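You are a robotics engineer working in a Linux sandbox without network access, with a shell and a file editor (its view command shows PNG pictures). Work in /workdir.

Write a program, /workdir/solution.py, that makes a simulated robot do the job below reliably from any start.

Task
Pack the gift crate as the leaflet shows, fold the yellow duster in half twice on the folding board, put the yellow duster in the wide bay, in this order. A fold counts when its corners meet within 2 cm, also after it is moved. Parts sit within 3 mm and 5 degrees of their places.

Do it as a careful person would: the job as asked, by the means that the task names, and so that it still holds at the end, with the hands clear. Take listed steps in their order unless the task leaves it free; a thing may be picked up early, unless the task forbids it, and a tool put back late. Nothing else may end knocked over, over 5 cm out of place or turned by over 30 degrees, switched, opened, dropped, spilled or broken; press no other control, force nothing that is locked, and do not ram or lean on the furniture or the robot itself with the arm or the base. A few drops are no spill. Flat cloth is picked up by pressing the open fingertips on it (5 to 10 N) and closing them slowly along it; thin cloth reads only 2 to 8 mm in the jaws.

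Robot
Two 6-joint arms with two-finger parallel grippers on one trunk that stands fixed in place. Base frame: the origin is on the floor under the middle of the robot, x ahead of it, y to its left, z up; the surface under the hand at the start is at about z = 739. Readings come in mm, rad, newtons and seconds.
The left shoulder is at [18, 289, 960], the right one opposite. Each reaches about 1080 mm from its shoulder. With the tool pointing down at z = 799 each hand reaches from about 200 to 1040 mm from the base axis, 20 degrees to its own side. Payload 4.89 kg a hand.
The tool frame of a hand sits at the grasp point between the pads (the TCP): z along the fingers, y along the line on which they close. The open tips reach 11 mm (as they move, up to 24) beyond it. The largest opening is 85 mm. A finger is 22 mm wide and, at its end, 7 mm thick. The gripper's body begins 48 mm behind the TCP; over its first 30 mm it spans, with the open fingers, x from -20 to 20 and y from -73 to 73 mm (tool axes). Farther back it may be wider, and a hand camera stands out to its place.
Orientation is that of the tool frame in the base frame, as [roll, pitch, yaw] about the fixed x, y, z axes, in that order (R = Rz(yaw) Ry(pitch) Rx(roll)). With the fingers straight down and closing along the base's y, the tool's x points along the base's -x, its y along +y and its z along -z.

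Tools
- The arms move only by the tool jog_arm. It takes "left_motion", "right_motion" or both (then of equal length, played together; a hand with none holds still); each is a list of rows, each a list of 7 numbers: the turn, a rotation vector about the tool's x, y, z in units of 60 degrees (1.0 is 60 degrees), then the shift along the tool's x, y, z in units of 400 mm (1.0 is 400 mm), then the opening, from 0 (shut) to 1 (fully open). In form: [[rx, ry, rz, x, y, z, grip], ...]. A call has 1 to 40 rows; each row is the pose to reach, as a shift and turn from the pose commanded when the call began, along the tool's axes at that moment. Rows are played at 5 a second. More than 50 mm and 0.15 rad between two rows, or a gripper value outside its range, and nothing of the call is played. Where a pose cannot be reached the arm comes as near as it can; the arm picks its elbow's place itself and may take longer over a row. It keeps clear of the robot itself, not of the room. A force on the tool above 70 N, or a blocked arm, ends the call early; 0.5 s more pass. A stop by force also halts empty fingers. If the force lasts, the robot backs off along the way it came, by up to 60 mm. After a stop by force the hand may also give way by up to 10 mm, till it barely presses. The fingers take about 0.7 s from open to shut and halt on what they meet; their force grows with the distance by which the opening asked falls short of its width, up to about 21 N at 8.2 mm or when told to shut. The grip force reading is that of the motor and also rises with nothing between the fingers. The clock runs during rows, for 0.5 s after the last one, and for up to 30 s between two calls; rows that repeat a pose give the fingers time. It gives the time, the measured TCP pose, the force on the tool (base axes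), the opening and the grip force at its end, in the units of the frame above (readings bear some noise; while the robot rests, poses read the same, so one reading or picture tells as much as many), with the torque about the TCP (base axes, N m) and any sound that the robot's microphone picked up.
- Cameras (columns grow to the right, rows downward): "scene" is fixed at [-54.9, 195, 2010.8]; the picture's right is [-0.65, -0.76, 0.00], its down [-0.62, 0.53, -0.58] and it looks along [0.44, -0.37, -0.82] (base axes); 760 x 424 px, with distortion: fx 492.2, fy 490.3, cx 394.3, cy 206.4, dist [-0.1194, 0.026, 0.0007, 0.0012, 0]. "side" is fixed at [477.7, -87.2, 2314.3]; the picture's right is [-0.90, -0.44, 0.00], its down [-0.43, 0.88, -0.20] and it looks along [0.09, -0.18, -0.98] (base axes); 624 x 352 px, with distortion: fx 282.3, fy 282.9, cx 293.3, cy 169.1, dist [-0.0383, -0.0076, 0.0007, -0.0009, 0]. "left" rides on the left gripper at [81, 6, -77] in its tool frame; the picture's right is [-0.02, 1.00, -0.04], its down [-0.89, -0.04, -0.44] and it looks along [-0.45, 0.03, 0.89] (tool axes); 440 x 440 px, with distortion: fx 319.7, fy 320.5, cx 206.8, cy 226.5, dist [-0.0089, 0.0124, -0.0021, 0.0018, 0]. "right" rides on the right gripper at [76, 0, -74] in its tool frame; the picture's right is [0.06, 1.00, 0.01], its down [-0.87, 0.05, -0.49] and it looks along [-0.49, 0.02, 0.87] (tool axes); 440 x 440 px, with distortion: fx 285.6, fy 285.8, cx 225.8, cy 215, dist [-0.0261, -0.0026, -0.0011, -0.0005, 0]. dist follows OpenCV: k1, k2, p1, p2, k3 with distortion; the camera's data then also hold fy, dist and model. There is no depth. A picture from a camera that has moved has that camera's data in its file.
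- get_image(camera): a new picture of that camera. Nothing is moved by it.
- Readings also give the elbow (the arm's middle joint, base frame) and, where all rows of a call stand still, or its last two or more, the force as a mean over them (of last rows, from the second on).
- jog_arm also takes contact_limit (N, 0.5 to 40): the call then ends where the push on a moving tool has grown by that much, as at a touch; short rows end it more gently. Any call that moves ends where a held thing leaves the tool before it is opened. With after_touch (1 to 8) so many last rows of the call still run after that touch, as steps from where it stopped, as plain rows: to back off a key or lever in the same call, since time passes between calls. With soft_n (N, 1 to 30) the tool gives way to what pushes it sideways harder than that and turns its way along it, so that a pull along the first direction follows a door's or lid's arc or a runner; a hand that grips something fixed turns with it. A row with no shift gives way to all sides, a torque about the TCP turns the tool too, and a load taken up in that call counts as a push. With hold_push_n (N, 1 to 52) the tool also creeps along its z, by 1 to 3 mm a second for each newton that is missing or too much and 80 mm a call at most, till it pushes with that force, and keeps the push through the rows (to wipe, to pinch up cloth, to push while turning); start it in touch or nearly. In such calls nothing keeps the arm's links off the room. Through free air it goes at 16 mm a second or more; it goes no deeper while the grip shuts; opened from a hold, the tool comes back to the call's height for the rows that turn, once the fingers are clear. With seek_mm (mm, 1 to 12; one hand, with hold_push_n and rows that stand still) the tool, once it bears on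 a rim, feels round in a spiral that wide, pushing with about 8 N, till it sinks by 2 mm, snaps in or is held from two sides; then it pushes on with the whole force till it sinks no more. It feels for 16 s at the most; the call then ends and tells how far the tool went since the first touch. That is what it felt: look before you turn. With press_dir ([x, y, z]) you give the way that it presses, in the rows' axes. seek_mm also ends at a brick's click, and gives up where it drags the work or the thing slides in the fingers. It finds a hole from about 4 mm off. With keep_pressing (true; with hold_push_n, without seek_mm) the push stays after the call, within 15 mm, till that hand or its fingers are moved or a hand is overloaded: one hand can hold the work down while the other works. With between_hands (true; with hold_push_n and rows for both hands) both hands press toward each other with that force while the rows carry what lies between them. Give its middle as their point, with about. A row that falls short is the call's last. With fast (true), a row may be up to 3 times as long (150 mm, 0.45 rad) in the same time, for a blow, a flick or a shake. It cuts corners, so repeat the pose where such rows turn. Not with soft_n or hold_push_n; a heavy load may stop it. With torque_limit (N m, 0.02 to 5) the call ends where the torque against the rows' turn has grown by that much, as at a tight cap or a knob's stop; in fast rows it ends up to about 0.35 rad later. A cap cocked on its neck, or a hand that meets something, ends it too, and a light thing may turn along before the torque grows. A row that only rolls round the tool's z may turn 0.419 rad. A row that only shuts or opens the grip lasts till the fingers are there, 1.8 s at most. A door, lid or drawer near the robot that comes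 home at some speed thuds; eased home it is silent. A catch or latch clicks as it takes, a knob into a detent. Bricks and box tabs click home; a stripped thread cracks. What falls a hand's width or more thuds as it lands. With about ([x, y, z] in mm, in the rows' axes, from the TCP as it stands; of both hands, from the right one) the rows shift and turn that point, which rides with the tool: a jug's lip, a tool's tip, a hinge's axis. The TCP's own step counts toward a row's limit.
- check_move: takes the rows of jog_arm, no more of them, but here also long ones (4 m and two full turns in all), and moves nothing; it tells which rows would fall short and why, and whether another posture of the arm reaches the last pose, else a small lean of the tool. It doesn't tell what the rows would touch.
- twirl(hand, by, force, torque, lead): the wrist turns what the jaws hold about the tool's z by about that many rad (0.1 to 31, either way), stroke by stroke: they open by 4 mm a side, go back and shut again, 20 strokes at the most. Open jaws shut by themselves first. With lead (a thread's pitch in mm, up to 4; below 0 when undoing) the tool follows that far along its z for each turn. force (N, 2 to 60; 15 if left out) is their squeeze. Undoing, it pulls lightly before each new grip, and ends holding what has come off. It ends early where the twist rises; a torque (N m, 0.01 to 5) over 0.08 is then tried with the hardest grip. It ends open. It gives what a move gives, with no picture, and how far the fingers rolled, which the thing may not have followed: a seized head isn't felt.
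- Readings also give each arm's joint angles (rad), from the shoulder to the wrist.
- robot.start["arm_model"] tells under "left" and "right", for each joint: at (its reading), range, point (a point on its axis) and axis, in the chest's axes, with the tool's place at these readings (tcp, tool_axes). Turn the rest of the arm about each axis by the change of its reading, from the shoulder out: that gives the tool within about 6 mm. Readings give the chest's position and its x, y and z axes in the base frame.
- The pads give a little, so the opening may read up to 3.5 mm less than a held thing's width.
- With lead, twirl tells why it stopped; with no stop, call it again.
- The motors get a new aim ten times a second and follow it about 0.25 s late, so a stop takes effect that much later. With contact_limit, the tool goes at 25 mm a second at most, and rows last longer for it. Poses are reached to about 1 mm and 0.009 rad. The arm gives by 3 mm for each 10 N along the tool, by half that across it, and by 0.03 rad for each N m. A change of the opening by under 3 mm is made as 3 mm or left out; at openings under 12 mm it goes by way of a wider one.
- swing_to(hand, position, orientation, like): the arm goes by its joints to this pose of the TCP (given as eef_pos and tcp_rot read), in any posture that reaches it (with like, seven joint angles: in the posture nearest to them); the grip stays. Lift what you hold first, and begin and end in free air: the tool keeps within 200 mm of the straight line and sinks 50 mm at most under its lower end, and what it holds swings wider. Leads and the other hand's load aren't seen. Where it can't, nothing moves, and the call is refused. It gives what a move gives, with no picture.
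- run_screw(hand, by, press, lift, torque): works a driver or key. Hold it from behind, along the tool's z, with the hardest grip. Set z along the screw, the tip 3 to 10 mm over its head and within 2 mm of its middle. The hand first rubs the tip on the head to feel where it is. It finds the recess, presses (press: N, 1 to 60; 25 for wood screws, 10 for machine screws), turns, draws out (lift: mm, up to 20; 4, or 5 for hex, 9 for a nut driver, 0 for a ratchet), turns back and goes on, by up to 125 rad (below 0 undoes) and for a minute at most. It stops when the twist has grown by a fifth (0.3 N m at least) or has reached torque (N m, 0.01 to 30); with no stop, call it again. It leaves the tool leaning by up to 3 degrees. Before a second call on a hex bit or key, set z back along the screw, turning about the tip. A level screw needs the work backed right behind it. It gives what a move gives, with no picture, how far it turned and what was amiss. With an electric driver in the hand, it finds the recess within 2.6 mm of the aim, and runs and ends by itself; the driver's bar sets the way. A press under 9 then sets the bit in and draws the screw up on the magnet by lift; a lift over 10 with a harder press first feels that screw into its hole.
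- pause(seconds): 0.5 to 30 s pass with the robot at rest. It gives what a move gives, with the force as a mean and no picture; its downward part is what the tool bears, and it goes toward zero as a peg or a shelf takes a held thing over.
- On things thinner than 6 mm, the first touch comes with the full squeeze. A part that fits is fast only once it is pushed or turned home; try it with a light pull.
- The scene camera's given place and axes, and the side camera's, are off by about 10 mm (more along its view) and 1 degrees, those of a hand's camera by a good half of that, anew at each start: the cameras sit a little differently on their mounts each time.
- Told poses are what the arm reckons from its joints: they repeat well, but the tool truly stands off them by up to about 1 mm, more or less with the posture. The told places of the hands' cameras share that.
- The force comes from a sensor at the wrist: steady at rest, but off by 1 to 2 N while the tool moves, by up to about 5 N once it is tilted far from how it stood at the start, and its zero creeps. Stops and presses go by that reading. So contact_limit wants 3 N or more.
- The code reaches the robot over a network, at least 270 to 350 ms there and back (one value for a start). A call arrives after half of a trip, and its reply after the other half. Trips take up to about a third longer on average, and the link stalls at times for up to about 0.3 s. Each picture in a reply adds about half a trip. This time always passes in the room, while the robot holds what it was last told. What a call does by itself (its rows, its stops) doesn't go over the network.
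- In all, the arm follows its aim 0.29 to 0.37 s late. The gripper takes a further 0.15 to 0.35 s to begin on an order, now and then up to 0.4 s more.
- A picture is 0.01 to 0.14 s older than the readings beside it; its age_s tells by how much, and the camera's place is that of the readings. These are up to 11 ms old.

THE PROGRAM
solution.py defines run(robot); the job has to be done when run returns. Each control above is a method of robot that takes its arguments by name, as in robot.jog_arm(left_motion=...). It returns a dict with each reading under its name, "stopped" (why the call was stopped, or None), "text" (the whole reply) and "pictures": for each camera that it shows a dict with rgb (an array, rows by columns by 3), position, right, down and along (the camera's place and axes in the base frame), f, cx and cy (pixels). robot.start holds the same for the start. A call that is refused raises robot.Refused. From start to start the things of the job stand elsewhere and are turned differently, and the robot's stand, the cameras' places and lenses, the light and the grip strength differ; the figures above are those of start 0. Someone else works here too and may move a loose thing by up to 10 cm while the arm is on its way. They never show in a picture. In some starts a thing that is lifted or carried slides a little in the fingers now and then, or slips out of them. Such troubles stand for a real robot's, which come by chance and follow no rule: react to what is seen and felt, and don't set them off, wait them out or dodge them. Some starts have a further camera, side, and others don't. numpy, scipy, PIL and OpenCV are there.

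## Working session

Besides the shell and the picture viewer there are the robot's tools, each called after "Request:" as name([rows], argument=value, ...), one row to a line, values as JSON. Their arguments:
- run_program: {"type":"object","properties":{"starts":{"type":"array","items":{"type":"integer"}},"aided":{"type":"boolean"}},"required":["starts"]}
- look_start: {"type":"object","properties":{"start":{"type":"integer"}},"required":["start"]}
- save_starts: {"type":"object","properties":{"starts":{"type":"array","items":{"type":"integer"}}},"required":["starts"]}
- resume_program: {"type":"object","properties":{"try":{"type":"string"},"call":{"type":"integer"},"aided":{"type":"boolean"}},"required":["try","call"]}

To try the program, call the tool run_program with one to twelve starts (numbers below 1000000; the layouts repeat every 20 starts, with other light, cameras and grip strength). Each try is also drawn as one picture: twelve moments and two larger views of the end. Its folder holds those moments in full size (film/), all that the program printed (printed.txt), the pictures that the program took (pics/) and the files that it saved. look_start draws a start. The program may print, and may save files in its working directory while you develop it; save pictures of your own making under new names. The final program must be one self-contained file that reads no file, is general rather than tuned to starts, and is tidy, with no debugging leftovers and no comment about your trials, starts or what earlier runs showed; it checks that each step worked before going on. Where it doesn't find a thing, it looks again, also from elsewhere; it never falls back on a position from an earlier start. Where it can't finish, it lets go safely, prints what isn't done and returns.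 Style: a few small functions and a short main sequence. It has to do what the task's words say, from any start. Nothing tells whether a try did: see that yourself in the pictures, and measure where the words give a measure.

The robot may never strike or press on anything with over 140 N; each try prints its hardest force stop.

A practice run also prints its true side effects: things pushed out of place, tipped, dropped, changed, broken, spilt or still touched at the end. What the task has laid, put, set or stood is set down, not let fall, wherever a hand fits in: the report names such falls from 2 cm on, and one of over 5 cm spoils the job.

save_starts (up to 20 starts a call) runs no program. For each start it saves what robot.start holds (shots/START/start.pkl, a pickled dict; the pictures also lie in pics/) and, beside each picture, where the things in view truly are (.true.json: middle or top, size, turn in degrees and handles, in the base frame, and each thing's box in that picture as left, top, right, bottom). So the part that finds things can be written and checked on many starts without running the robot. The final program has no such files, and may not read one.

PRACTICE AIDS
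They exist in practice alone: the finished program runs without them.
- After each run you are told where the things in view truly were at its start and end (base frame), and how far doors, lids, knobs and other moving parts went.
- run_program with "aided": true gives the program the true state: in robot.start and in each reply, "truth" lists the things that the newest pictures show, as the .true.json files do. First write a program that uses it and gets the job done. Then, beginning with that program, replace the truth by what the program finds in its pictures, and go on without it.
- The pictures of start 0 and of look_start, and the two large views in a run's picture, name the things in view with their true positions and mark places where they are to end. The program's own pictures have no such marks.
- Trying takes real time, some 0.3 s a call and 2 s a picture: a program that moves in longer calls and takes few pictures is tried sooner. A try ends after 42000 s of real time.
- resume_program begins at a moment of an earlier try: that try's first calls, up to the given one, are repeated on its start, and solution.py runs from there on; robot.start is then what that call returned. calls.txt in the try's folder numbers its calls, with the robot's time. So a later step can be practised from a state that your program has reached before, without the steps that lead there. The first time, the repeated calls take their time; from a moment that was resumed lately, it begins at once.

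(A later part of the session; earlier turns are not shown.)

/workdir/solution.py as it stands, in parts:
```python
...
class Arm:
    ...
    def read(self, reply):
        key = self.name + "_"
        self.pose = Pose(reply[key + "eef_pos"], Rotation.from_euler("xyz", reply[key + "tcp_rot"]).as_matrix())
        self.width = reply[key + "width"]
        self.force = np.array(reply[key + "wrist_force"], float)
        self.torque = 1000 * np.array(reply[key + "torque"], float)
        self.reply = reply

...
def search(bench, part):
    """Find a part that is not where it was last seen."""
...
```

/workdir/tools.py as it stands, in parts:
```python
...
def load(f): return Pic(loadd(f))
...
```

```bash
cd /workdir && cat src/e_bench.py src/g_clothsee.py src/h_cloth.py
```

```text
# ---------------------------------------------------------------- getting about

CRATE_AREA, RACK_AREA = [30, -285, 25], [104, -509, 35]  # where to look, in table axes
GOODS_AREA, LEAFLET_AREA = [-90, -530, 35], [300, -440, 95]


class Bench:
    """The two arms, and what is known about the table and the things on it."""

    def __init__(self, robot):
        self.robot = robot
        self.arms = self.left, self.right = Arm(robot, "left"), Arm(robot, "right")
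        self.table = self.crate = None
        self.parts, self.packed = kit(), []

    def other(self, arm):
        return self.right if arm is self.left else self.left

    def others(self, part):
        return [thing for thing in (self.crate, *self.parts) if thing is not part and thing.pose]

    def ahead(self, arm, point):
        """The direction from the arm's shoulder to a point, in degrees from the table's x."""
        return (bearing(point - arm.base) - self.table.yaw) / DEG

    def furniture(self):
        """The shelf beside the table, the wall behind it and the room that the leaflet may take."""
        return [Box(self.table, [65, -1500, -700], [600, -688, 1200]),
                Box(self.table, [490, -1500, -700], [900, 1500, 1200]),
                Box(self.table @ Pose([215, -285, 0], turn([0, 0.62, 0])), [0, -260, 0], [200, 260, 345])]

    def room(self, arm, pose):
        """How far the arm stays from the furniture."""
        spheres, hand = arm.spheres(pose), pose(hand_points(60))
        return min(min(box.distance(spheres).min() - 45, box.distance(hand).min() + 15) for box in self.furniture())

    def aloft(self, pose, height):
        """The pose, raised if need be till all of the hand is this high over the table."""
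        return pose + UP * max(0, self.table.p[2] + height - pose(hand_points(0))[:, 2].min())

    def route(self, arm, start, goal, height):
        """Stops on a way over the things on the table that keeps off the furniture, or None."""
        up, over = (within_reach(arm, self.aloft(pose, height)) for pose in (start, goal))
        front = self.table([-130, -330, height + 70])
        round_shoulder = [tool(arm.base + [200, 440, 100], 70 * DEG)] * int(min(start.p[0], goal.p[0]) < arm.base[0])
        for detour in ([], [Pose(front, up.R)], [Pose(front, over.R)], [Pose(front, up.R), Pose(front, over.R)]):
            stops = [start, up, *round_shoulder, *detour, over, goal]
            poses = [pose for a, b in zip(stops, stops[1:]) for pose in arm.line(a, b, arm.steps(a, b, BRISK))]
            least = min(20, self.room(arm, start) - 2)
            if all(arm.reaches(pose, slack=1) and self.room(arm, pose) > least for pose in poses):
                return poses
        return None

    def travel(self, arm, goal, opening=None, height=115, step=BRISK):
        """Go to a pose in free air; the other arm makes way. Returns why the arm stopped early, or None."""
        poses = self.route(arm, arm.pose, goal, height)
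        if poses is None:
            raise Failed(f"the {arm.name} arm has no free way")
        if self.crowded(arm, poses):
            self.park(self.other(arm))
        return arm.move(*poses, opening=opening, step=step + 0.01 * (step > SLOW))

    def crowded(self, arm, poses):
        other = self.other(arm)
        theirs = np.vstack([other.spheres(other.pose), other.pose.p])
        ours = np.vstack([np.vstack([arm.spheres(pose), pose.p]) for pose in poses])
        return np.linalg.norm(ours[:, None] - theirs, axis=-1).min() < 200 and not self.parked(other)

    def parked(self, arm):
        return np.linalg.norm(arm.pose.p - arm.rest.p) < 20

    def park(self, arm):
        if not self.parked(arm):
            arm.move(*(self.route(arm, arm.pose, arm.rest, 130) or [self.aloft(arm.pose, 130)]), step=BRISK + 0.01)

    def view(self, arm, target, distance, yaw, slant, height=105):
        """A picture of a place given in table axes, from near the direction asked for, or None."""
        for more in (0, 8, 16, 24):
            pose = arm.viewpoint(self.table(target), distance, self.table.yaw + yaw * DEG, (slant + more) * DEG)
            pose = self.aloft(pose, height)
            if arm.reaches(pose) and self.room(arm, pose) > 35 and self.route(arm, arm.pose, pose, height):
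                self.travel(arm, pose, None, height)
                return arm.look()
        return None

    def views(self, arm, target, directions):
        pictures = [self.view(arm, target, *direction) for direction in directions]
        return [picture for picture in pictures if picture]


def find_table(bench):
    """Place the table by its folding board, seen from above; look further round if it isn't under the left hand."""
    arm, rough_z = bench.left, 740
    pictures = [arm.picture]
    places = [[550, 300, rough_z], [550, 500, rough_z], [650, 150, rough_z], [450, 350, rough_z]]
    for place in places:
        table, clearness = spot_board(pictures, rough_z)
        poses = [arm.viewpoint(table.p if clearness > 0.3 else place, 420, 0, slant * DEG) for slant in (0, 10, 20, 30)]
        pose = next(filter(arm.reaches, poses), poses[-1])
        if bench.crowded(arm, [pose]):
            bench.right.move(bench.right.pose + [350 - bench.right.pose.p[0], 0, 0])
        arm.move(pose, step=BRISK)
        pictures.append(arm.look())
        table, clearness = spot_board(pictures[-1:], rough_z)
        if clearness > 0.55:
            bench.table = fit_board(pictures, table)
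            return pictures
    raise Failed("the folding board is not to be seen")


def circle_crate(bench, arm):
    """Pictures of the crate's part of the table from all round."""
    ahead = bench.ahead(arm, bench.table(CRATE_AREA))
    return bench.views(arm, CRATE_AREA, [(330, ahead - 100, 10), (300, ahead - 60, 38), (400, ahead - 20, 5),
                                         (330, ahead + 20, 40), (280, ahead + 60, 30), (330, ahead + 100, 10),
                                         (380, 0, 0)])


# ---------------------------------------------------------------- seeing the duster

DUSTER = 262.0  # about the length of its sides
FIRM_HALF = BOARD_HALF - 13  # a fingertip chatters on the board's very edge


def toward(degrees):
    return heading(degrees * DEG)[:2]


def table_front(picture, table):
    """The x of the table's front edge: the first line on the way out from the board."""
    xs = np.arange(-175, -250, -0.5)
    tone, clear = picture.sample(table(sheet(xs, np.arange(-150, 200))))
    step = np.median(np.abs(np.gradient(cv2.blur(tone, (15, 1)), axis=0)).sum(-1) * clear, axis=1)
    first = (step > 0.3 * step.max()).argmax()
    return xs[first + step[first:first + 8].argmax()]


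def yellowness(picture, points):
    """At a grid of points: 1 where the picture shows the duster's colour, -1 where another, 0 where it has no view."""
    tone, clear = picture.sample(points)
    red, blue = np.moveaxis(chroma(cv2.GaussianBlur(tone, (0, 0), 1) - picture.owner.grey), -1, 0)
    return np.where((red > 0.02) & (blue < -0.25), 1, -1) * clear


class Cloth:
    """The duster's outline from above, in table axes, with the tightest box round it and its corners."""

    def __init__(self, picture, table, hidden=()):
        points = sheet(np.arange(-280, 280), np.arange(-260, 340), BOARD_TOP + 3)
        yellow = yellowness(picture, table(points)) > 0
        for box in hidden:
            yellow &= ~box.hides(table(points), picture.pose.p)
        labels, count = ndimage.label(ndimage.binary_opening(yellow, iterations=2))
        on_board = np.abs(points[..., :2]).max(-1) < BOARD_HALF
        sizes = ndimage.sum(on_board, labels, np.arange(1, count + 1))
        if not count or sizes.max() < 3000:
            raise Failed("the duster is not to be seen on the folding board")
        self.mask = ndimage.binary_fill_holes(labels == 1 + sizes.argmax())
        self.points, self.depth = points[..., :2], ndimage.distance_transform_edt(self.mask)
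        self.area, self.centre = self.mask.sum(), self.points[self.mask].mean(0)
        trace = max(cv2.findContours(np.uint8(self.mask), cv2.RETR_EXTERNAL, cv2.CHAIN_APPROX_NONE)[0], key=len)
        self.outline = ndimage.gaussian_filter1d(self.points[trace[:, 0, 1], trace[:, 0, 0]], 2, axis=0, mode="wrap")
        middle, size, angle = cv2.minAreaRect(np.float32(self.outline))
        self.middle, self.yaw = np.array(middle), 10 + wrap(angle - 10, 90)
        self.size = np.roll(size, round((angle - self.yaw) / 90))
        self.fill = self.area / self.size.prod()
        self.corners = np.array([self.tip(self.yaw + angle) for angle in (45, 135, 225, 315)])
        self.sides = np.linalg.norm(self.corners - np.roll(self.corners, -1, 0), axis=1)
        self.bulge = self.area / max(cv2.contourArea(np.float32(self.corners)), 1)

    def tip(self, direction):
        """The point that juts out most that way."""
        jut = self.outline - (np.roll(self.outline, 20, 0) + np.roll(self.outline, -20, 0)) / 2
        return self.outline[((self.outline + 1.5 * jut) @ toward(direction)).argmax()]

    def along_edge(self, corner, distance, direction):
        """Of the outline's points at this distance from a corner, the one that lies farthest that way."""
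        miss = np.abs(np.linalg.norm(self.outline - corner, axis=1) - distance)
        return self.outline[(self.outline @ toward(direction) - 20 * miss).argmax()]

    def extent(self, place, direction):
        """How far the outline lies out that way, on the line through the place."""
        aside = np.abs((self.outline - place) @ toward(direction + 90))
        return (self.outline[aside < aside.min() + 5] @ toward(direction)).max()

    def far_corner(self, side):
        """Where the far edge meets the left one (side 1) or the right one (-1), were the corner not curled."""
        corner = self.corners[0 if side > 0 else 3]
        return np.array([self.extent(corner - [0, 15 * side], 0), side * self.extent(corner - [15, 0], 90 * side)])

    def drift(self, picture, table, side):
        """How far along x a new picture shows the far edge to have shifted on that side."""
        edge = [[self.extent([0, y], 0), y, BOARD_TOP + 2] for y in self.far_corner(side)[1] - side * np.arange(20, 110)]
        shifts = np.arange(-30, 31)
        seen = yellowness(picture, table(sheet(shifts, [0]) + edge))
        return shifts[np.cumsum(seen[:, seen.all(0)][:, :30].sum(1) - 0.1 * np.sign(shifts)).argmax()]

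    def foothold(self, target, yaw=0, bite=0, margin=9):
        """The place nearest to the target where both fingertips stand well on the cloth and on the board."""
        firm = (self.depth >= margin) & (np.abs(self.points).max(-1) < FIRM_HALF)
        finger = np.round(toward(yaw + 90) * bite / 2).astype(int)
        places = self.points[firm & np.roll(firm, finger, (0, 1)) & np.roll(firm, -finger, (0, 1))]
        return places[np.linalg.norm(places - target, axis=1).argmin()]

    def midline(self, direction):
        """The ends of the line that halves the cloth and runs about that way."""
        middles = (self.corners + np.roll(self.corners, -1, 0)) / 2
        first = (unit(middles - np.roll(middles, 2, 0)) @ toward(direction)).argmax()
        return middles[first], middles[first - 2]


# ---------------------------------------------------------------- handling cloth

def see_duster(bench, place=(0, 0)):
    bench.park(bench.right)
    bench.left.move(bench.left.pose, opening=FULL_OPENING)
    return Cloth(bench.view(bench.left, [*place, 0], 400, 0, 0), bench.table, [bench.crate.bulk()])


def over_board(bench, place, height=0, yaw=0):
    """An upright frame this high over the folding board; the place and the yaw, in degrees, are in table axes."""
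    return bench.table @ level([*place, BOARD_TOP + height], yaw * DEG)


def fingertips(pitch):
    """The tool's pose with its shut fingertips standing on the origin, tipped forward by so many degrees."""
    pose = tool([0, 0, 0], 0, pitch * DEG)
    return pose + -pose.R @ [np.clip(pitch / 2, -8, 8), 0, tip_reach(0)]


def steady_pitch(bench, places):
    """An upright hand chatters when it presses close to its own shoulder, so there it leans away from it."""
    farthest = np.linalg.norm(np.array(places) - bench.table.local(bench.left.base)[:2], axis=1).max()
    return np.interp(farthest, [680, 870], [-33, 0])


def tip_load(arm):
    """The upward force on the fingertips, and by how much the one on the tool's +y side bears more than the other."""
    torque = arm.torque - np.cross(arm.pose.R[:, 2] * tip_reach(arm.opening), arm.force)
    return np.array([arm.force[2], torque @ np.cross(arm.pose.R[:, 1], UP) / (arm.opening / 2 + 4)])


def press(grips, push):
    """Set the fingertips down and load them evenly, to about this many newtons a hand."""
    move({arm: [pose + 8 * UP] * 4 for arm, pose in grips.items()}, step=20)
    free = {arm: tip_load(arm) for arm in grips}
    goals = {arm: pose + UP * (tip_reach(arm.opening) - tip_reach(0) + 1 - 0.25 * push) for arm, pose in grips.items()}
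    for _ in range(8):
        move({arm: [pose] * 4 for arm, pose in goals.items()}, step=5)
        lack = {arm: ([push, 0] + free[arm] - tip_load(arm)) * [1, arm.opening > 20] for arm in grips}
        if all((np.abs(v) < [1.5 + 0.12 * push, 1 + 0.15 * push]).all() for v in lack.values()):
            break
        for arm, (force, lean) in lack.items():
            tip = arm.pose([0, 0, tip_reach(arm.opening)])
            roll = turn(np.cross(arm.pose.R[:, 1], UP) * np.clip(-0.022 * lean / push, -0.03, 0.03))
            goals[arm] = Pose(tip, roll) @ (arm.pose + -tip) + -UP * np.clip(0.33 * force, -4, 5)
    note("  load", _, *[(tip_load(arm) - free[arm]).round() for arm in grips])


def insist(goals, opening=None, step=12):
    """A move that goes on when a fold of the cloth drops off the fingers."""
    for _ in range(3):
        stopped = move(goals, opening, step)
        if not stopped or "left the tool" not in stopped:
            return


def approach(bench, arm, pose, opening):
    way = bench.route(arm, arm.pose, pose, 115 if bench.parked(arm) else 30)
    if way is None or arm.move(*way, opening=opening, step=BRISK + 0.01):
        raise Failed(f"the {arm.name} hand does not get to the duster")


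def within_reach(arm, pose):
    """The pose, leant about its fingertips toward the arm's shoulder or away from it, as far as is needed."""
    tip = pose([0, 0, tip_reach(0)])
    axis = unit(np.cross(tip - arm.base, UP)) * np.sign(np.linalg.norm(tip - arm.base) - 600)
    for angle in np.arange(0, 56) * DEG:
        leant = Pose(tip, turn(axis * angle)) @ (pose + -tip)
        if arm.reaches(leant) and arm.posture(leant)[1] > 200:
            return leant
    raise Failed(f"the work lies out of the {arm.name} hand's reach")


# ---------------------------------------------------------------- spreading the duster

def slide(bench, stages, opening, push):
    """Press the left fingertips on the cloth and slide it through stages of place and yaw."""
    arm, hand = bench.left, fingertips(steady_pitch(bench, [place for place, _ in stages]))
    start, *way = (over_board(bench, place, 0, yaw) @ hand for place, yaw in stages)
    approach(bench, arm, start + 38 * UP, opening)
    press({arm: start}, push)
    sunk = arm.pose.p - start.p
    for pose in way:
        insist({arm: [pose + sunk]})
    insist({arm: [arm.pose + 40 * UP]}, step=20)
    return see_duster(bench, np.multiply(stages[-1][0], [0.45, 0.35]) - [25, 0])


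def pull(bench, cloth, place, *way, twist=0):
    """Draw the cloth along a way by a place on its edge; press further in if it does not follow."""
    yaws = np.linspace(-twist / 2, twist / 2, 1 + len(way))
    for margin in (12, 20, 28):
        start, before = cloth.foothold(place, margin=margin), cloth
        cloth = slide(bench, list(zip((start, *way), yaws)), 0, 6)
        if np.linalg.norm(cloth.centre - before.centre) > 0.15 * np.linalg.norm(way[-1] - start) - 10:
            break
    return cloth


def draw_out(bench, cloth):
    """Pull the heap by its left side toward the front, so that this edge trails out straight."""
    near_half = cloth.outline[cloth.outline[:, 0] < cloth.centre[0] + 10]
    cloth = pull(bench, cloth, near_half[(near_half @ toward(92)).argmax()], [-FIRM_HALF, 135])
    return pull(bench, cloth, cloth.along_edge(cloth.tip(135), 70, 60), [-FIRM_HALF, 140])


def quarter_turn(bench, cloth):
    """Bring the left edge round to the far side and pull it straight."""
    cloth = pull(bench, cloth, cloth.along_edge(cloth.tip(135), 175, 70), [100, 120], [135, 60], [125, -70])
    return pull(bench, cloth, cloth.tip(70), [125, 138])


def dangle(bench, cloth, y):
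    """Hold the far side and pay the rest out over the table's edge, where it falls open; then draw it back."""
    corner = cloth.tip(50)
    along = unit(cloth.along_edge(corner, 170, -20) - corner)
    yaw = bearing(along) / DEG + 90
    place = cloth.foothold(corner + 132 * along - 48 * toward(yaw), yaw, 88)
    return slide(bench, [(place, yaw), ([0, y], 0), ([-FIRM_HALF, y], -2), ([-60, y], -2), ([45, y], 0)], 80, 14)


def is_flat(cloth):
    return cloth.sides.min() > 0.935 * max(*cloth.sides, DUSTER) and cloth.bulge < 1.09


def spread(bench, cloth, y):
    if cloth.area < 45000:
        cloth = draw_out(bench, cloth)
    for turned in (True, False, True, False, True, True, False):
        cloth = dangle(bench, quarter_turn(bench, cloth) if turned else cloth, np.clip(y, 5, 35))
        note("ROUND", *gaps())
        if is_flat(cloth):
            break
    return dangle(bench, cloth, y) if abs(cloth.centre[1] - y) > 22 else cloth
```

```bash
cd /workdir && for s in 63 10 24 2; do echo == $s; sed -n '/FOLD2/,$p' runs/071_start$s/notes.txt | cut -c1-260; done
```

```text
== 63
528 FOLD2 [4, 5, 13, 6, 11, 8] [[34, 142, 5], [30, 143, 8], [38, 132, 7], [35, 136, 8]]
538   load 1 [13.  1.]
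549   see 0.26 [131. 142.] 1.107 -2 [126 129 111 133]
560 hold right -65 25 15 40 3
570 took 3.1 [4, 6, 11, 4, 9, 5] [[-99, -7, 5], [-103, -7, 7], [-96, -15, 7], [-100, -11, 7]]
573 c 3.1 [4, 7, 12, 7, 10, 6] [[-121, 0, 5], [-125, 0, 7], [-117, -9, 7], [-124, -7, 8]]
575 c 3.1 [4, 7, 13, 8, 11, 7] [[-149, -4, 5], [-152, -6, 7], [-141, -12, 7], [-148, -12, 8]]
577 c 3.1 [4, 5, 12, 9, 11, 7] [[-173, -20, 2], [-175, -23, 5], [-163, -24, 7], [-168, -26, 7]]
578 c 3.1 [4, 7, 12, 11, 11, 9] [[-186, -37, 2], [-188, -40, 5], [-176, -39, 5], [-179, -44, 7]]
580 c 3.1 [3, 6, 12, 11, 12, 10] [[-185, -48, 9], [-185, -49, 12], [-173, -45, 8], [-175, -51, 10]]
583 c 3.1 [4, 10, 15, 16, 18, 12] [[-107, -65, 13], [-103, -64, 15], [-89, -60, 9], [-91, -68, 15]]
586 c 3.1 [6, 15, 17, 27, 23, 22] [[-115, -118, 5], [-110, -116, 7], [-96, -105, 5], [-88, -117, 11]]
588 c 3.1 [14, 14, 20, 30, 31, 21] [[-122, -149, 34], [-116, -144, 46], [-99, -133, 46], [-95, -146, 48]]
589 c 3.1 [9, 9, 20, 27, 29, 18] [[-138, -188, 6], [-131, -186, 12], [-117, -177, 24], [-114, -184, 19]]
591 c 3.1 [9, 9, 24, 34, 33, 25] [[-112, -194, 6], [-103, -193, 8], [-80, -185, 12], [-79, -194, 15]]
601 END [9, 8, 24, 33, 33, 24] [[-113, -194, 6], [-104, -192, 7], [-81, -184, 10], [-80, -192, 12]]
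== 10
576 FOLD2 [3, 8, 6, 4, 5, 4] [[33, 135, 11], [30, 134, 11], [32, 140, 12], [32, 133, 7]]
584   load 0 [14. -2.]
592 !! left stopped in row 2 (left hand): the held thing left the tool; the commanded pose is now the measured one [-2.7  0.2 -5.2] insist slide
597   see 0.26 [126. 137.] 1.087 0 [118 127 120 133]
607 hold right -69 15 15 48 -4
617 took 2.6 [4, 10, 7, 5, 8, 6] [[-86, -13, 11], [-90, -12, 11], [-91, -5, 11], [-87, -14, 6]]
620 c 2.6 [14, 18, 7, 7, 16, 14] [[-96, -11, 13], [-110, -11, 9], [-112, -5, 11], [-96, -13, 6]]
622 c 2.6 [15, 18, 7, 6, 17, 15] [[-120, -12, 13], [-134, -17, 9], [-137, -10, 11], [-119, -14, 7]]
624 c 1.9 [15, 17, 6, 6, 17, 14] [[-141, -19, 13], [-152, -28, 10], [-157, -24, 11], [-140, -20, 7]]
626 c 1.9 [15, 17, 7, 7, 17, 15] [[-160, -33, 13], [-167, -46, 9], [-173, -43, 10], [-159, -34, 6]]
628 c 1.9 [14, 18, 7, 7, 16, 15] [[-171, -51, 13], [-172, -65, 9], [-179, -66, 10], [-169, -51, 6]]
630 c 1.9 [16, 20, 7, 7, 19, 17] [[-154, -90, 14], [-151, -106, 9], [-157, -109, 8], [-153, -89, 7]]
632 c 1.9 [19, 24, 14, 6, 20, 20] [[-144, -129, 11], [-141, -149, 11], [-150, -146, 21], [-142, -130, 5]]
634 c 1.9 [27, 41, 12, 13, 37, 30] [[-138, -158, 43], [-140, -183, 56], [-148, -188, 64], [-137, -165, 31]]
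636 c 1.9 [20, 19, 7, 7, 20, 17] [[-139, -207, 36], [-140, -216, 18], [-147, -216, 19], [-139, -203, 30]]
638 c 2.6 [21, 23, 8, 8, 21, 20] [[-133, -209, 16], [-134, -230, 11], [-141, -230, 15], [-132, -209, 8]]
648 END [21, 23, 7, 8, 23, 20] [[-133, -208, 16], [-134, -230, 11], [-141, -230, 13], [-132, -209, 8]]
== 24
578 FOLD2 [24, 13, 15, 5, 13, 23] [[39, 72, 5], [42, 48, 9], [48, 62, 5], [39, 71, 10]]
588   load 1 [15. -3.]
599   see 0.26 [133. 141.] 1.125 -1 [113 134 123 136]
609 hold right -69 15 0 40 -3
619 took 2.8 [25, 28, 14, 15, 15, 34] [[-101, -10, 5], [-96, -35, 8], [-91, -22, 6], [-116, -8, 8]]
621 c 2.8 [28, 32, 16, 21, 14, 38] [[-120, -10, 5], [-117, -38, 8], [-112, -22, 5], [-140, -8, 13]]
623 c 2.8 [28, 34, 16, 22, 15, 39] [[-140, -16, 5], [-129, -42, 8], [-128, -26, 5], [-161, -18, 12]]
625 c 2.8 [28, 33, 16, 22, 14, 40] [[-156, -27, 5], [-137, -48, 7], [-142, -33, 5], [-175, -36, 12]]
627 c 2.8 [35, 33, 21, 20, 18, 43] [[-167, -37, 5], [-137, -55, 6], [-149, -38, 5], [-178, -49, 18]]
628 c 2.8 [44, 32, 27, 20, 20, 45] [[-176, -50, 9], [-133, -60, 9], [-156, -46, 5], [-176, -62, 25]]
632 c 2.8 [52, 32, 33, 18, 25, 48] [[-92, -76, 15], [-41, -89, 14], [-68, -72, 6], [-87, -88, 28]]
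634 c 2.8 [48, 35, 20, 26, 29, 44] [[-103, -131, 14], [-57, -126, 25], [-75, -124, 16], [-98, -137, 39]]
636 c 2.8 [46, 31, 23, 18, 27, 41] [[-105, -160, 44], [-65, -169, 66], [-79, -157, 52], [-104, -176, 53]]
638 c 2.8 [47, 28, 27, 16, 28, 43] [[-117, -194, 6], [-73, -198, 22], [-98, -188, 25], [-114, -208, 15]]
639 c 2.8 [44, 27, 22, 13, 26, 39] [[-120, -216, 6], [-77, -220, 20], [-94, -210, 10], [-115, -227, 10]]
650 END [46, 27, 22, 13, 28, 39] [[-120, -213, 6], [-76, -217, 19], [-93, -205, 9], [-113, -223, 10]]
== 2
505 FOLD2 [5, 7, 12, 19, 13, 17] [[35, 144, 6], [32, 141, 7], [40, 134, 13], [40, 127, 12]]
514   load 1 [13.  1.]
526   see 0.25 [126. 137.] 1.098 1 [118 129 111 134]
532 refused right -68 15 0 40 11 15 right hand would fall short: row 17 (row 17: the arm would meet the robot's body; short by 5.0 mm and 0.035 rad; another posture of the arm reaches the last pose)
532 refused right -68 25 0 40 0 15 right hand would fall short: row 18, 19 (row 18: the arm would meet the robot's body; short by 22.0 mm and 0.017 rad; another posture of the arm reaches the last pose)
532 refused right -68 25 15 40 -2 15 right hand would fall short: row 17 (row 17: the arm would meet the robot's body; short by 8.0 mm and 0.052 rad; another posture of the arm reaches the last pose)
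532 refused right -68 25 15 48 -8 15 right hand would fall short: row 17, 18, 19, 22 (row 17: the arm would meet the robot's body; short by 5.0 mm and 0.035 rad; another posture of the arm reaches the last pose)
532 refused right -68 15 0 48 -7 15 right hand would fall short: row 18, 19, 20, 22 (row 18: the arm would meet the robot's body; short by 17.0 mm and 0.157 rad; another posture of the arm reaches the last pose)
532 refused right -68 0 0 56 -57 False False
532 refused right -68 0 0 48 -56 False False
532 refused right -68 0 0 40 -49 False False
532 refused right -68 15 0 56 -40 False False
532 refused right -68 15 15 56 -32 False False
532 refused right -68 15 15 48 -19 False False
532 refused right -68 15 15 40 -20 False False
532 refused right -68 25 0 56 -57 False False
532 refused right -68 25 0 48 -27 False False
532 refused right -68 25 15 56 -42 False False
532 CRASH [('run', 1862), ('put_away', 1716), ('take_edge', 1574)] AttributeError("'NoneType' object has no attribute 'arm'")
```

```bash
cd /workdir && cat t_by.py | head -40; python3 - <<'E'
import json
for s in (63,10,24):
    L=json.load(open(f'runs/071_start{s}/log.json'))['looks']
    print(s,[(i,l['arm'][0],l['by'][0],round(l['t'])) for i,l in enumerate(L)][-7:])
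E
ls runs/071_start63 runs/071_start63/film
```

```text
# python3 t_by.py SCALE COLS run:func:i,j ...
from dev import *
exec(use('a_','b_','c_'))
ims=[]
for a in sys.argv[3:]:
    pat,fn,idx=a.split(':')
    for d in sorted(glob.glob('runs/'+pat)):
        L=[(p,l) for p,l in looks(globals(),d) if not fn or fn in l['by']]
        for i in idx.split(','):
            p,l=min(L,key=lambda v:abs(v[1]['t']-float(i[1:]))) if i[0]=='t' else L[int(i)]
            im=p.rgb.copy(); cv2.putText(im,f'{d.split("start")[1]} t{l["t"]:.0f} {l["arm"][0]}',(2,22),0,.8,(0,255,255),2); ims.append(im)
sc=float(sys.argv[1]); save('v/a.png',cv2.resize(tile(ims,int(sys.argv[2])),None,fx=sc,fy=sc,interpolation=cv2.INTER_AREA))
63 [(50, 'l', 'take_edge', 489), (51, 'l', 'turn_over', 497), (52, 'l', 'view', 516), (53, 'l', 'view', 528), (54, 'l', 'view', 549), (55, 'r', 'take_edge', 570), (56, 'r', 'view', 601)]
10 [(52, 'l', 'take_edge', 538), (53, 'l', 'turn_over', 546), (54, 'l', 'view', 564), (55, 'l', 'view', 576), (56, 'l', 'view', 597), (57, 'r', 'take_edge', 617), (58, 'r', 'view', 648)]
24 [(52, 'r', 'take_edge', 536), (53, 'r', 'turn_over', 544), (54, 'l', 'view', 566), (55, 'l', 'view', 578), (56, 'l', 'view', 599), (57, 'r', 'take_edge', 619), (58, 'r', 'view', 650)]
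runs/071_start63:
calls.txt
film
film.png
log.json
notes.txt
pics
printed.txt
solution.py
state.pkl

runs/071_start63/film:
00_0s.png
01_27s.png
02_52s.png
03_74s.png
04_115s.png
05_150s.png
06_201s.png
07_249s.png
08_316s.png
09_395s.png
10_492s.png
11_602s.png
```

```bash
cd /workdir && python3 t_by.py 0.8 3 '071_start63::-3,-2,-1' '071_start10::-3,-2,-1' '071_start24::-3,-2,-1'
```

```text
(no output)
```

View /workdir/v/a.png

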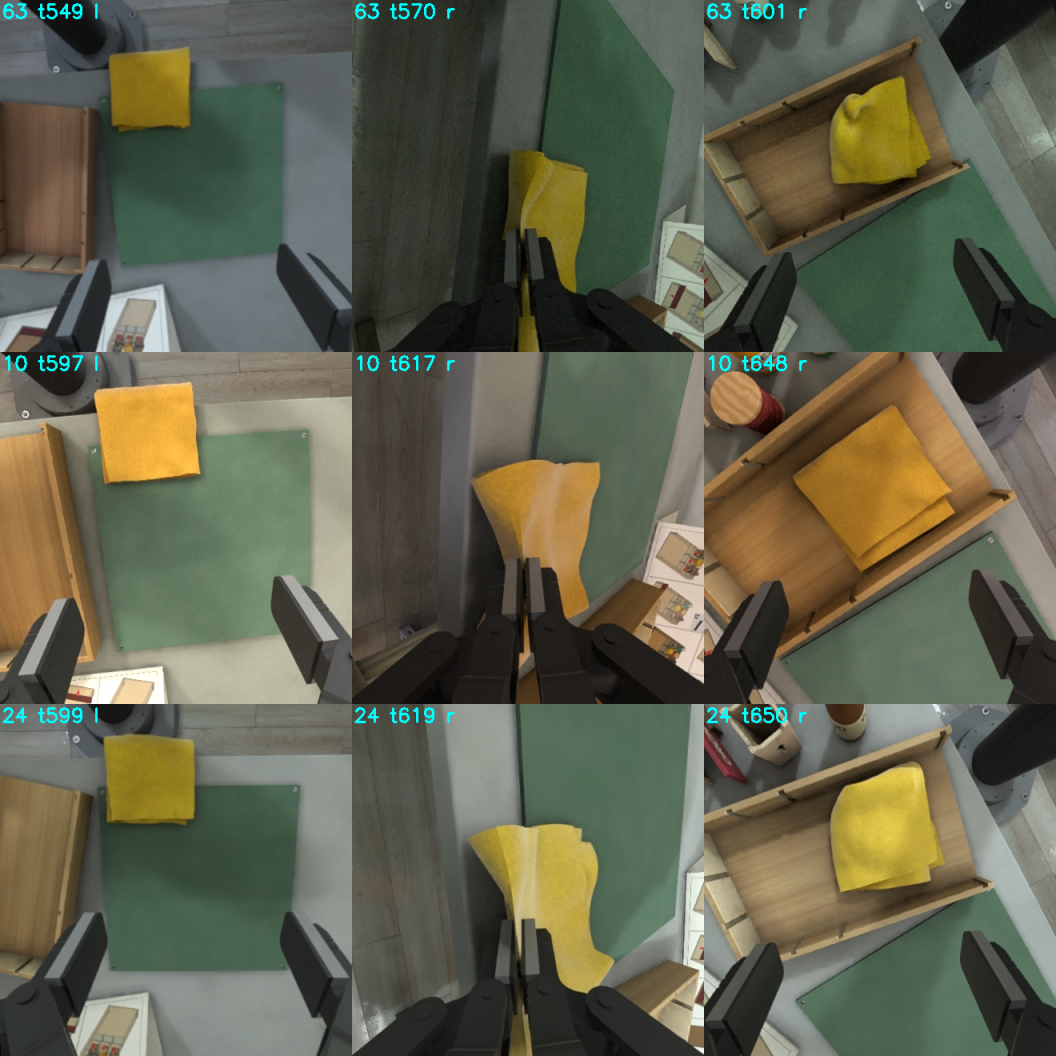

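```bash
cd /workdir && cat > t_c.py <<'E'
# python3 t_c.py RUN...  : largest corner gap through the carry
import sys,glob,re,ast
for r in sys.argv[1:]:
    for d in sorted(glob.glob(f'runs/{r}_start*'),key=lambda s:int(s.split('start')[1])):
        try: t=open(d+'/notes.txt').read()
        except: continue
        if ' c ' not in t: continue
        t=t[t.rfind('FOLD2')-5:] if 'FOLD2' in t else t
        out=[]
        for l in t.split('\n'):
            m=re.search(r'(FOLD2|took|c|END|offer)\S* ([\d.]+ )?(\[\d[^\]]*\])',l)
            if m: out.append(('' if m[1]=='c' else m[1][0]+':')+str(max(ast.literal_eval(m[3]))))
            m=re.search(r'hold (.*)',l)
            if m: out.append('('+m[1]+')')
        print(d[5:].replace('_start','_'),' '.join(out))
E
python3 t_c.py 063 064 065 066 067 068 069 070 071; for r in 064 066 068; do echo == $r; sed -n '/^def put_away/,/^# ---/p' $(ls -d runs/${r}_start* | head -1)/solution.py | head -16; done
```

```text
066_9 F:16 (right -70 25 15 40 30) t:14 14 14 14 14 15 16 16 13 12 13 E:13
066_10 F:19 (right -73 0 0 48 -14) t:28 19 19 19 18 18 20 29 18 20 23 E:21
066_12 F:16 (right -74 25 15 40 25) t:13 14 14 14 14 15 15 14 15 15 14 E:14
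066_13 F:11 (right -74 25 0 40 57) t:5 4 4 4 4 4 4 9 6 7 8 E:7
066_14 F:19 (right -70 25 0 40 17) t:39 47 48 48 47 47 49 46 44 45 44 E:43
066_15 F:31 (right -71 0 0 48 -14) t:30 28 28 27 28 28 28 23 18 17 18 E:18
066_16 F:44 (right -73 0 0 48 -17) t:42 43 44 43 43 43 43 37 38 37 38 E:38
066_17 F:23 (right -73 25 15 48 -21) t:27 22 22 22 23 23 24 31 23 23 23 E:23
066_18 F:28 (right -69 25 15 40 15) t:28 27 29 30 31 31 30 29 24 24 23 E:22
066_19 F:18 (right -70 25 0 48 -24) t:16 15 15 15 16 16 15 21 17 16 16 E:16
068_8 F:13 (right -71 25 15 40 25) t:16 31 31 34 33 28 29 42 72 68 65 E:66
068_10 F:9 (right -71 0 0 48 -14) t:9 7 8 7 12 13 13 20 14 13 11 E:12
068_14 F:12 (right -67 25 0 40 17) t:9 9 8 9 8 8 9 10 11 5 7 E:7
068_15 F:14 (right -69 0 0 48 -14) t:10 13 14 15 15 15 18 18 11 12 11 E:12
068_16 F:153 (right -67 0 0 48 -19) t:150 141 135 134 133 132 139 152 128 142 134 E:157
068_17 F:16 (right -68 25 15 48 -26) t:34 36 37 37 36 36 38 38 47 44 48 E:46
068_19 F:13 (right -69 25 0 48 -24) t:8 10 11 13 40 50 80 96 100 102 102 E:100
068_63 F:11 (right -69 25 15 40 -10) t:10 10 13 12 14 14 15 35 48 67 67 E:67
069_10 F:17 (right -74 0 0 48 -14) t:17 18 17 18 18 19 18 26 16 17 17 E:18
069_16 F:16 (right -70 0 0 48 -19) t:14 11 11 11 12 12 10 20 13 14 14 E:14
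069_19 F:9 (right -67 25 0 48 -24) t:19 17 19 18 19 19 17 21 14 21 20 E:22
069_25 F:18 (right -69 25 15 40 25) t:18 18 18 18 19 18 18 24 24 29 32 E:31
069_33 F:25 (right -69 25 0 40 57) t:33 28 25 24 25 25 23 37 23 28 27 E:29
070_8 F:33 (right -69 25 15 40 25) t:57 51 52 49 46 41 34 56 30 47 43 E:36
070_10 F:8 (right -62 0 0 48 -14) t:25 26 28 27 28 29 28 38 26 31 31 E:30
070_16 F:10 (right -67 0 0 48 -20) t:11 9 10 10 10 10 10 28 14 8 8 E:7
070_17 F:15 (right -64 25 15 48 -26) t:12 13 13 13 13 13 13 11 13 10 11 E:11
070_18 F:20 (right -68 25 15 40 15) t:27 23 20 20 18 19 19 27 17 19 20 E:20
070_19 F:18 (right -68 25 0 48 -24) t:15 14 15 15 14 15 15 12 13 9 10 E:9
070_25 F:18 (right -66 25 15 40 25) t:18 17 16 15 16 16 16 16 15 13 13 E:13
070_29 F:22 (right -69 25 15 40 30) t:12 11 12 12 12 12 12 13 19 11 11 E:11
070_33 F:18 (right -61 25 0 40 116) t:33 30 29 29 29 29 29 36 29 31 30 E:29
070_63 F:7 (right -68 25 15 40 -10) t:21 20 19 20 21 21 19 25 26 23 20 E:18
071_8 F:17 (right -69 25 15 40 38) t:18 18 21 22 20 21 20 31 14 15 15 E:16
071_10 F:8 (right -69 15 15 48 -4) t:10 18 18 17 17 18 20 24 41 20 23 E:23
071_18 F:15 (right -64 25 15 40 28) t:15 14 14 14 13 14 14 13 11 8 7 E:7
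071_24 F:24 (right -69 15 0 40 -3) t:34 38 39 40 43 45 52 48 46 47 44 E:46
071_25 F:11 (right -69 25 15 40 38) t:10 11 10 10 9 10 10 10 12 9 10 E:10
071_29 F:10 (right -64 25 0 40 46) t:7 6 6 6 7 6 7 6 10 7 5 E:6
071_32 F:13 (right -68 25 15 40 38) t:15 16 16 15 15 15 15 22 12 10 11 E:10
071_33 F:12 (right -72 25 0 48 112) t:12 9 9 11 12 12 10 31 15 13 14 E:12
071_63 F:13 (right -65 25 15 40 3) t:11 12 13 12 12 12 18 27 31 29 34 E:33
== 064
def put_away(bench, cloth):
    """Take the packet by its last fold and trail it over the crate's wall into the bay."""
    cloth = offer(bench, cloth, cloth.midline(180)[0], cloth.yaw, -35, 36)
    make_room(bench, [bench.right])
    hold = reach_out(bench, holds_at(bench, bench.right, cloth.middle[1] - 10, leans=(0, 12, 25)))
    bay = bench.table.inverse() @ bench.crate.bay()
    take_edge([hold])
    tail, end = hold.place + [90, 0], BITE - cloth.size[0] / 2 - 3
    way = [hold.pose(tail - 72 * toward(yaw), 70, 32, 0, yaw) for yaw in np.linspace(0, 90 + bay.yaw / DEG, 5)]
    way += [hold.pose(bay([5, y, 0])[:2], height, slant, 0, 90 + bay.yaw / DEG)
            for y, height, slant in ((110, 64, 35), (55, 62, 35), (5, 44, 35), (-30, 29, 25), (end, 17, 3))]
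    for pose in way:
        insist({hold.arm: [within_reach(hold.arm, pose)]}, step=10)
        note("c", hold.arm.width, *gaps())
    watch()
    insist({hold.arm: [hold.arm.pose]}, 18)
== 066
def put_away(bench, cloth):
    """Take the packet by its last fold and trail it over the crate's wall into the bay."""
    cloth = offer(bench, cloth, cloth.midline(180)[0], cloth.yaw, -60, 36)
    bench.park(bench.left)
    hold = reach_out(bench, holds_at(bench, bench.right, cloth.middle[1] - 10, leans=(0, 15, 25)))
    bay = bench.table.inverse() @ bench.crate.bay()
    take_edge(hold)
    tail, end = hold.place + [90, 0], BITE - cloth.size[0] / 2 - 3
    way = [hold.pose(tail - 72 * toward(yaw), 70, 32, 0, yaw) for yaw in np.linspace(0, 90 + bay.yaw / DEG, 5)]
    way += [hold.pose(bay([5, y, 0])[:2], height, slant, 0, 90 + bay.yaw / DEG)
            for y, height, slant in ((110, 64, 35), (55, 62, 35), (5, 44, 35), (-30, 29, 25), (end, 17, 3))]
    for pose in way:
        insist({hold.arm: [within_reach(hold.arm, pose)]}, step=10)
        note("c", hold.arm.width, *gaps())
    watch()
    insist({hold.arm: [hold.arm.pose]}, 18)
== 068
def put_away(bench, cloth):
    """Take the packet by its last fold and trail it over the crate's wall into the bay."""
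    cloth = offer(bench, cloth, cloth.midline(180)[0] + [3, 0], cloth.yaw, -76, 36)
    bench.park(bench.left)
    hold = reach_out(bench, holds_at(bench, bench.right, cloth.middle[1] + 10, 13, leans=(0, 15, 25)))
    bay = bench.table.inverse() @ bench.crate.bay()
    hold.lift = 8
    take_edge(hold)
    tail, end = hold.place + [90, 0], 24 - cloth.size[0] / 2
    way = [hold.pose(tail - 72 * toward(yaw), 70, 32, 0, yaw) for yaw in np.linspace(0, 90 + bay.yaw / DEG, 5)]
    way += [hold.pose(bay([-12, y, 0])[:2], height, slant, 0, 90 + bay.yaw / DEG)
            for y, height, slant in ((110, 64, 35), (55, 62, 35), (8, 46, 35), (-22, 29, 25), (end, 17, 3))]
    for pose in way:
        insist({hold.arm: [within_reach(hold.arm, pose)]}, step=10)
        note("c", hold.arm.width, *gaps())
    watch()
```

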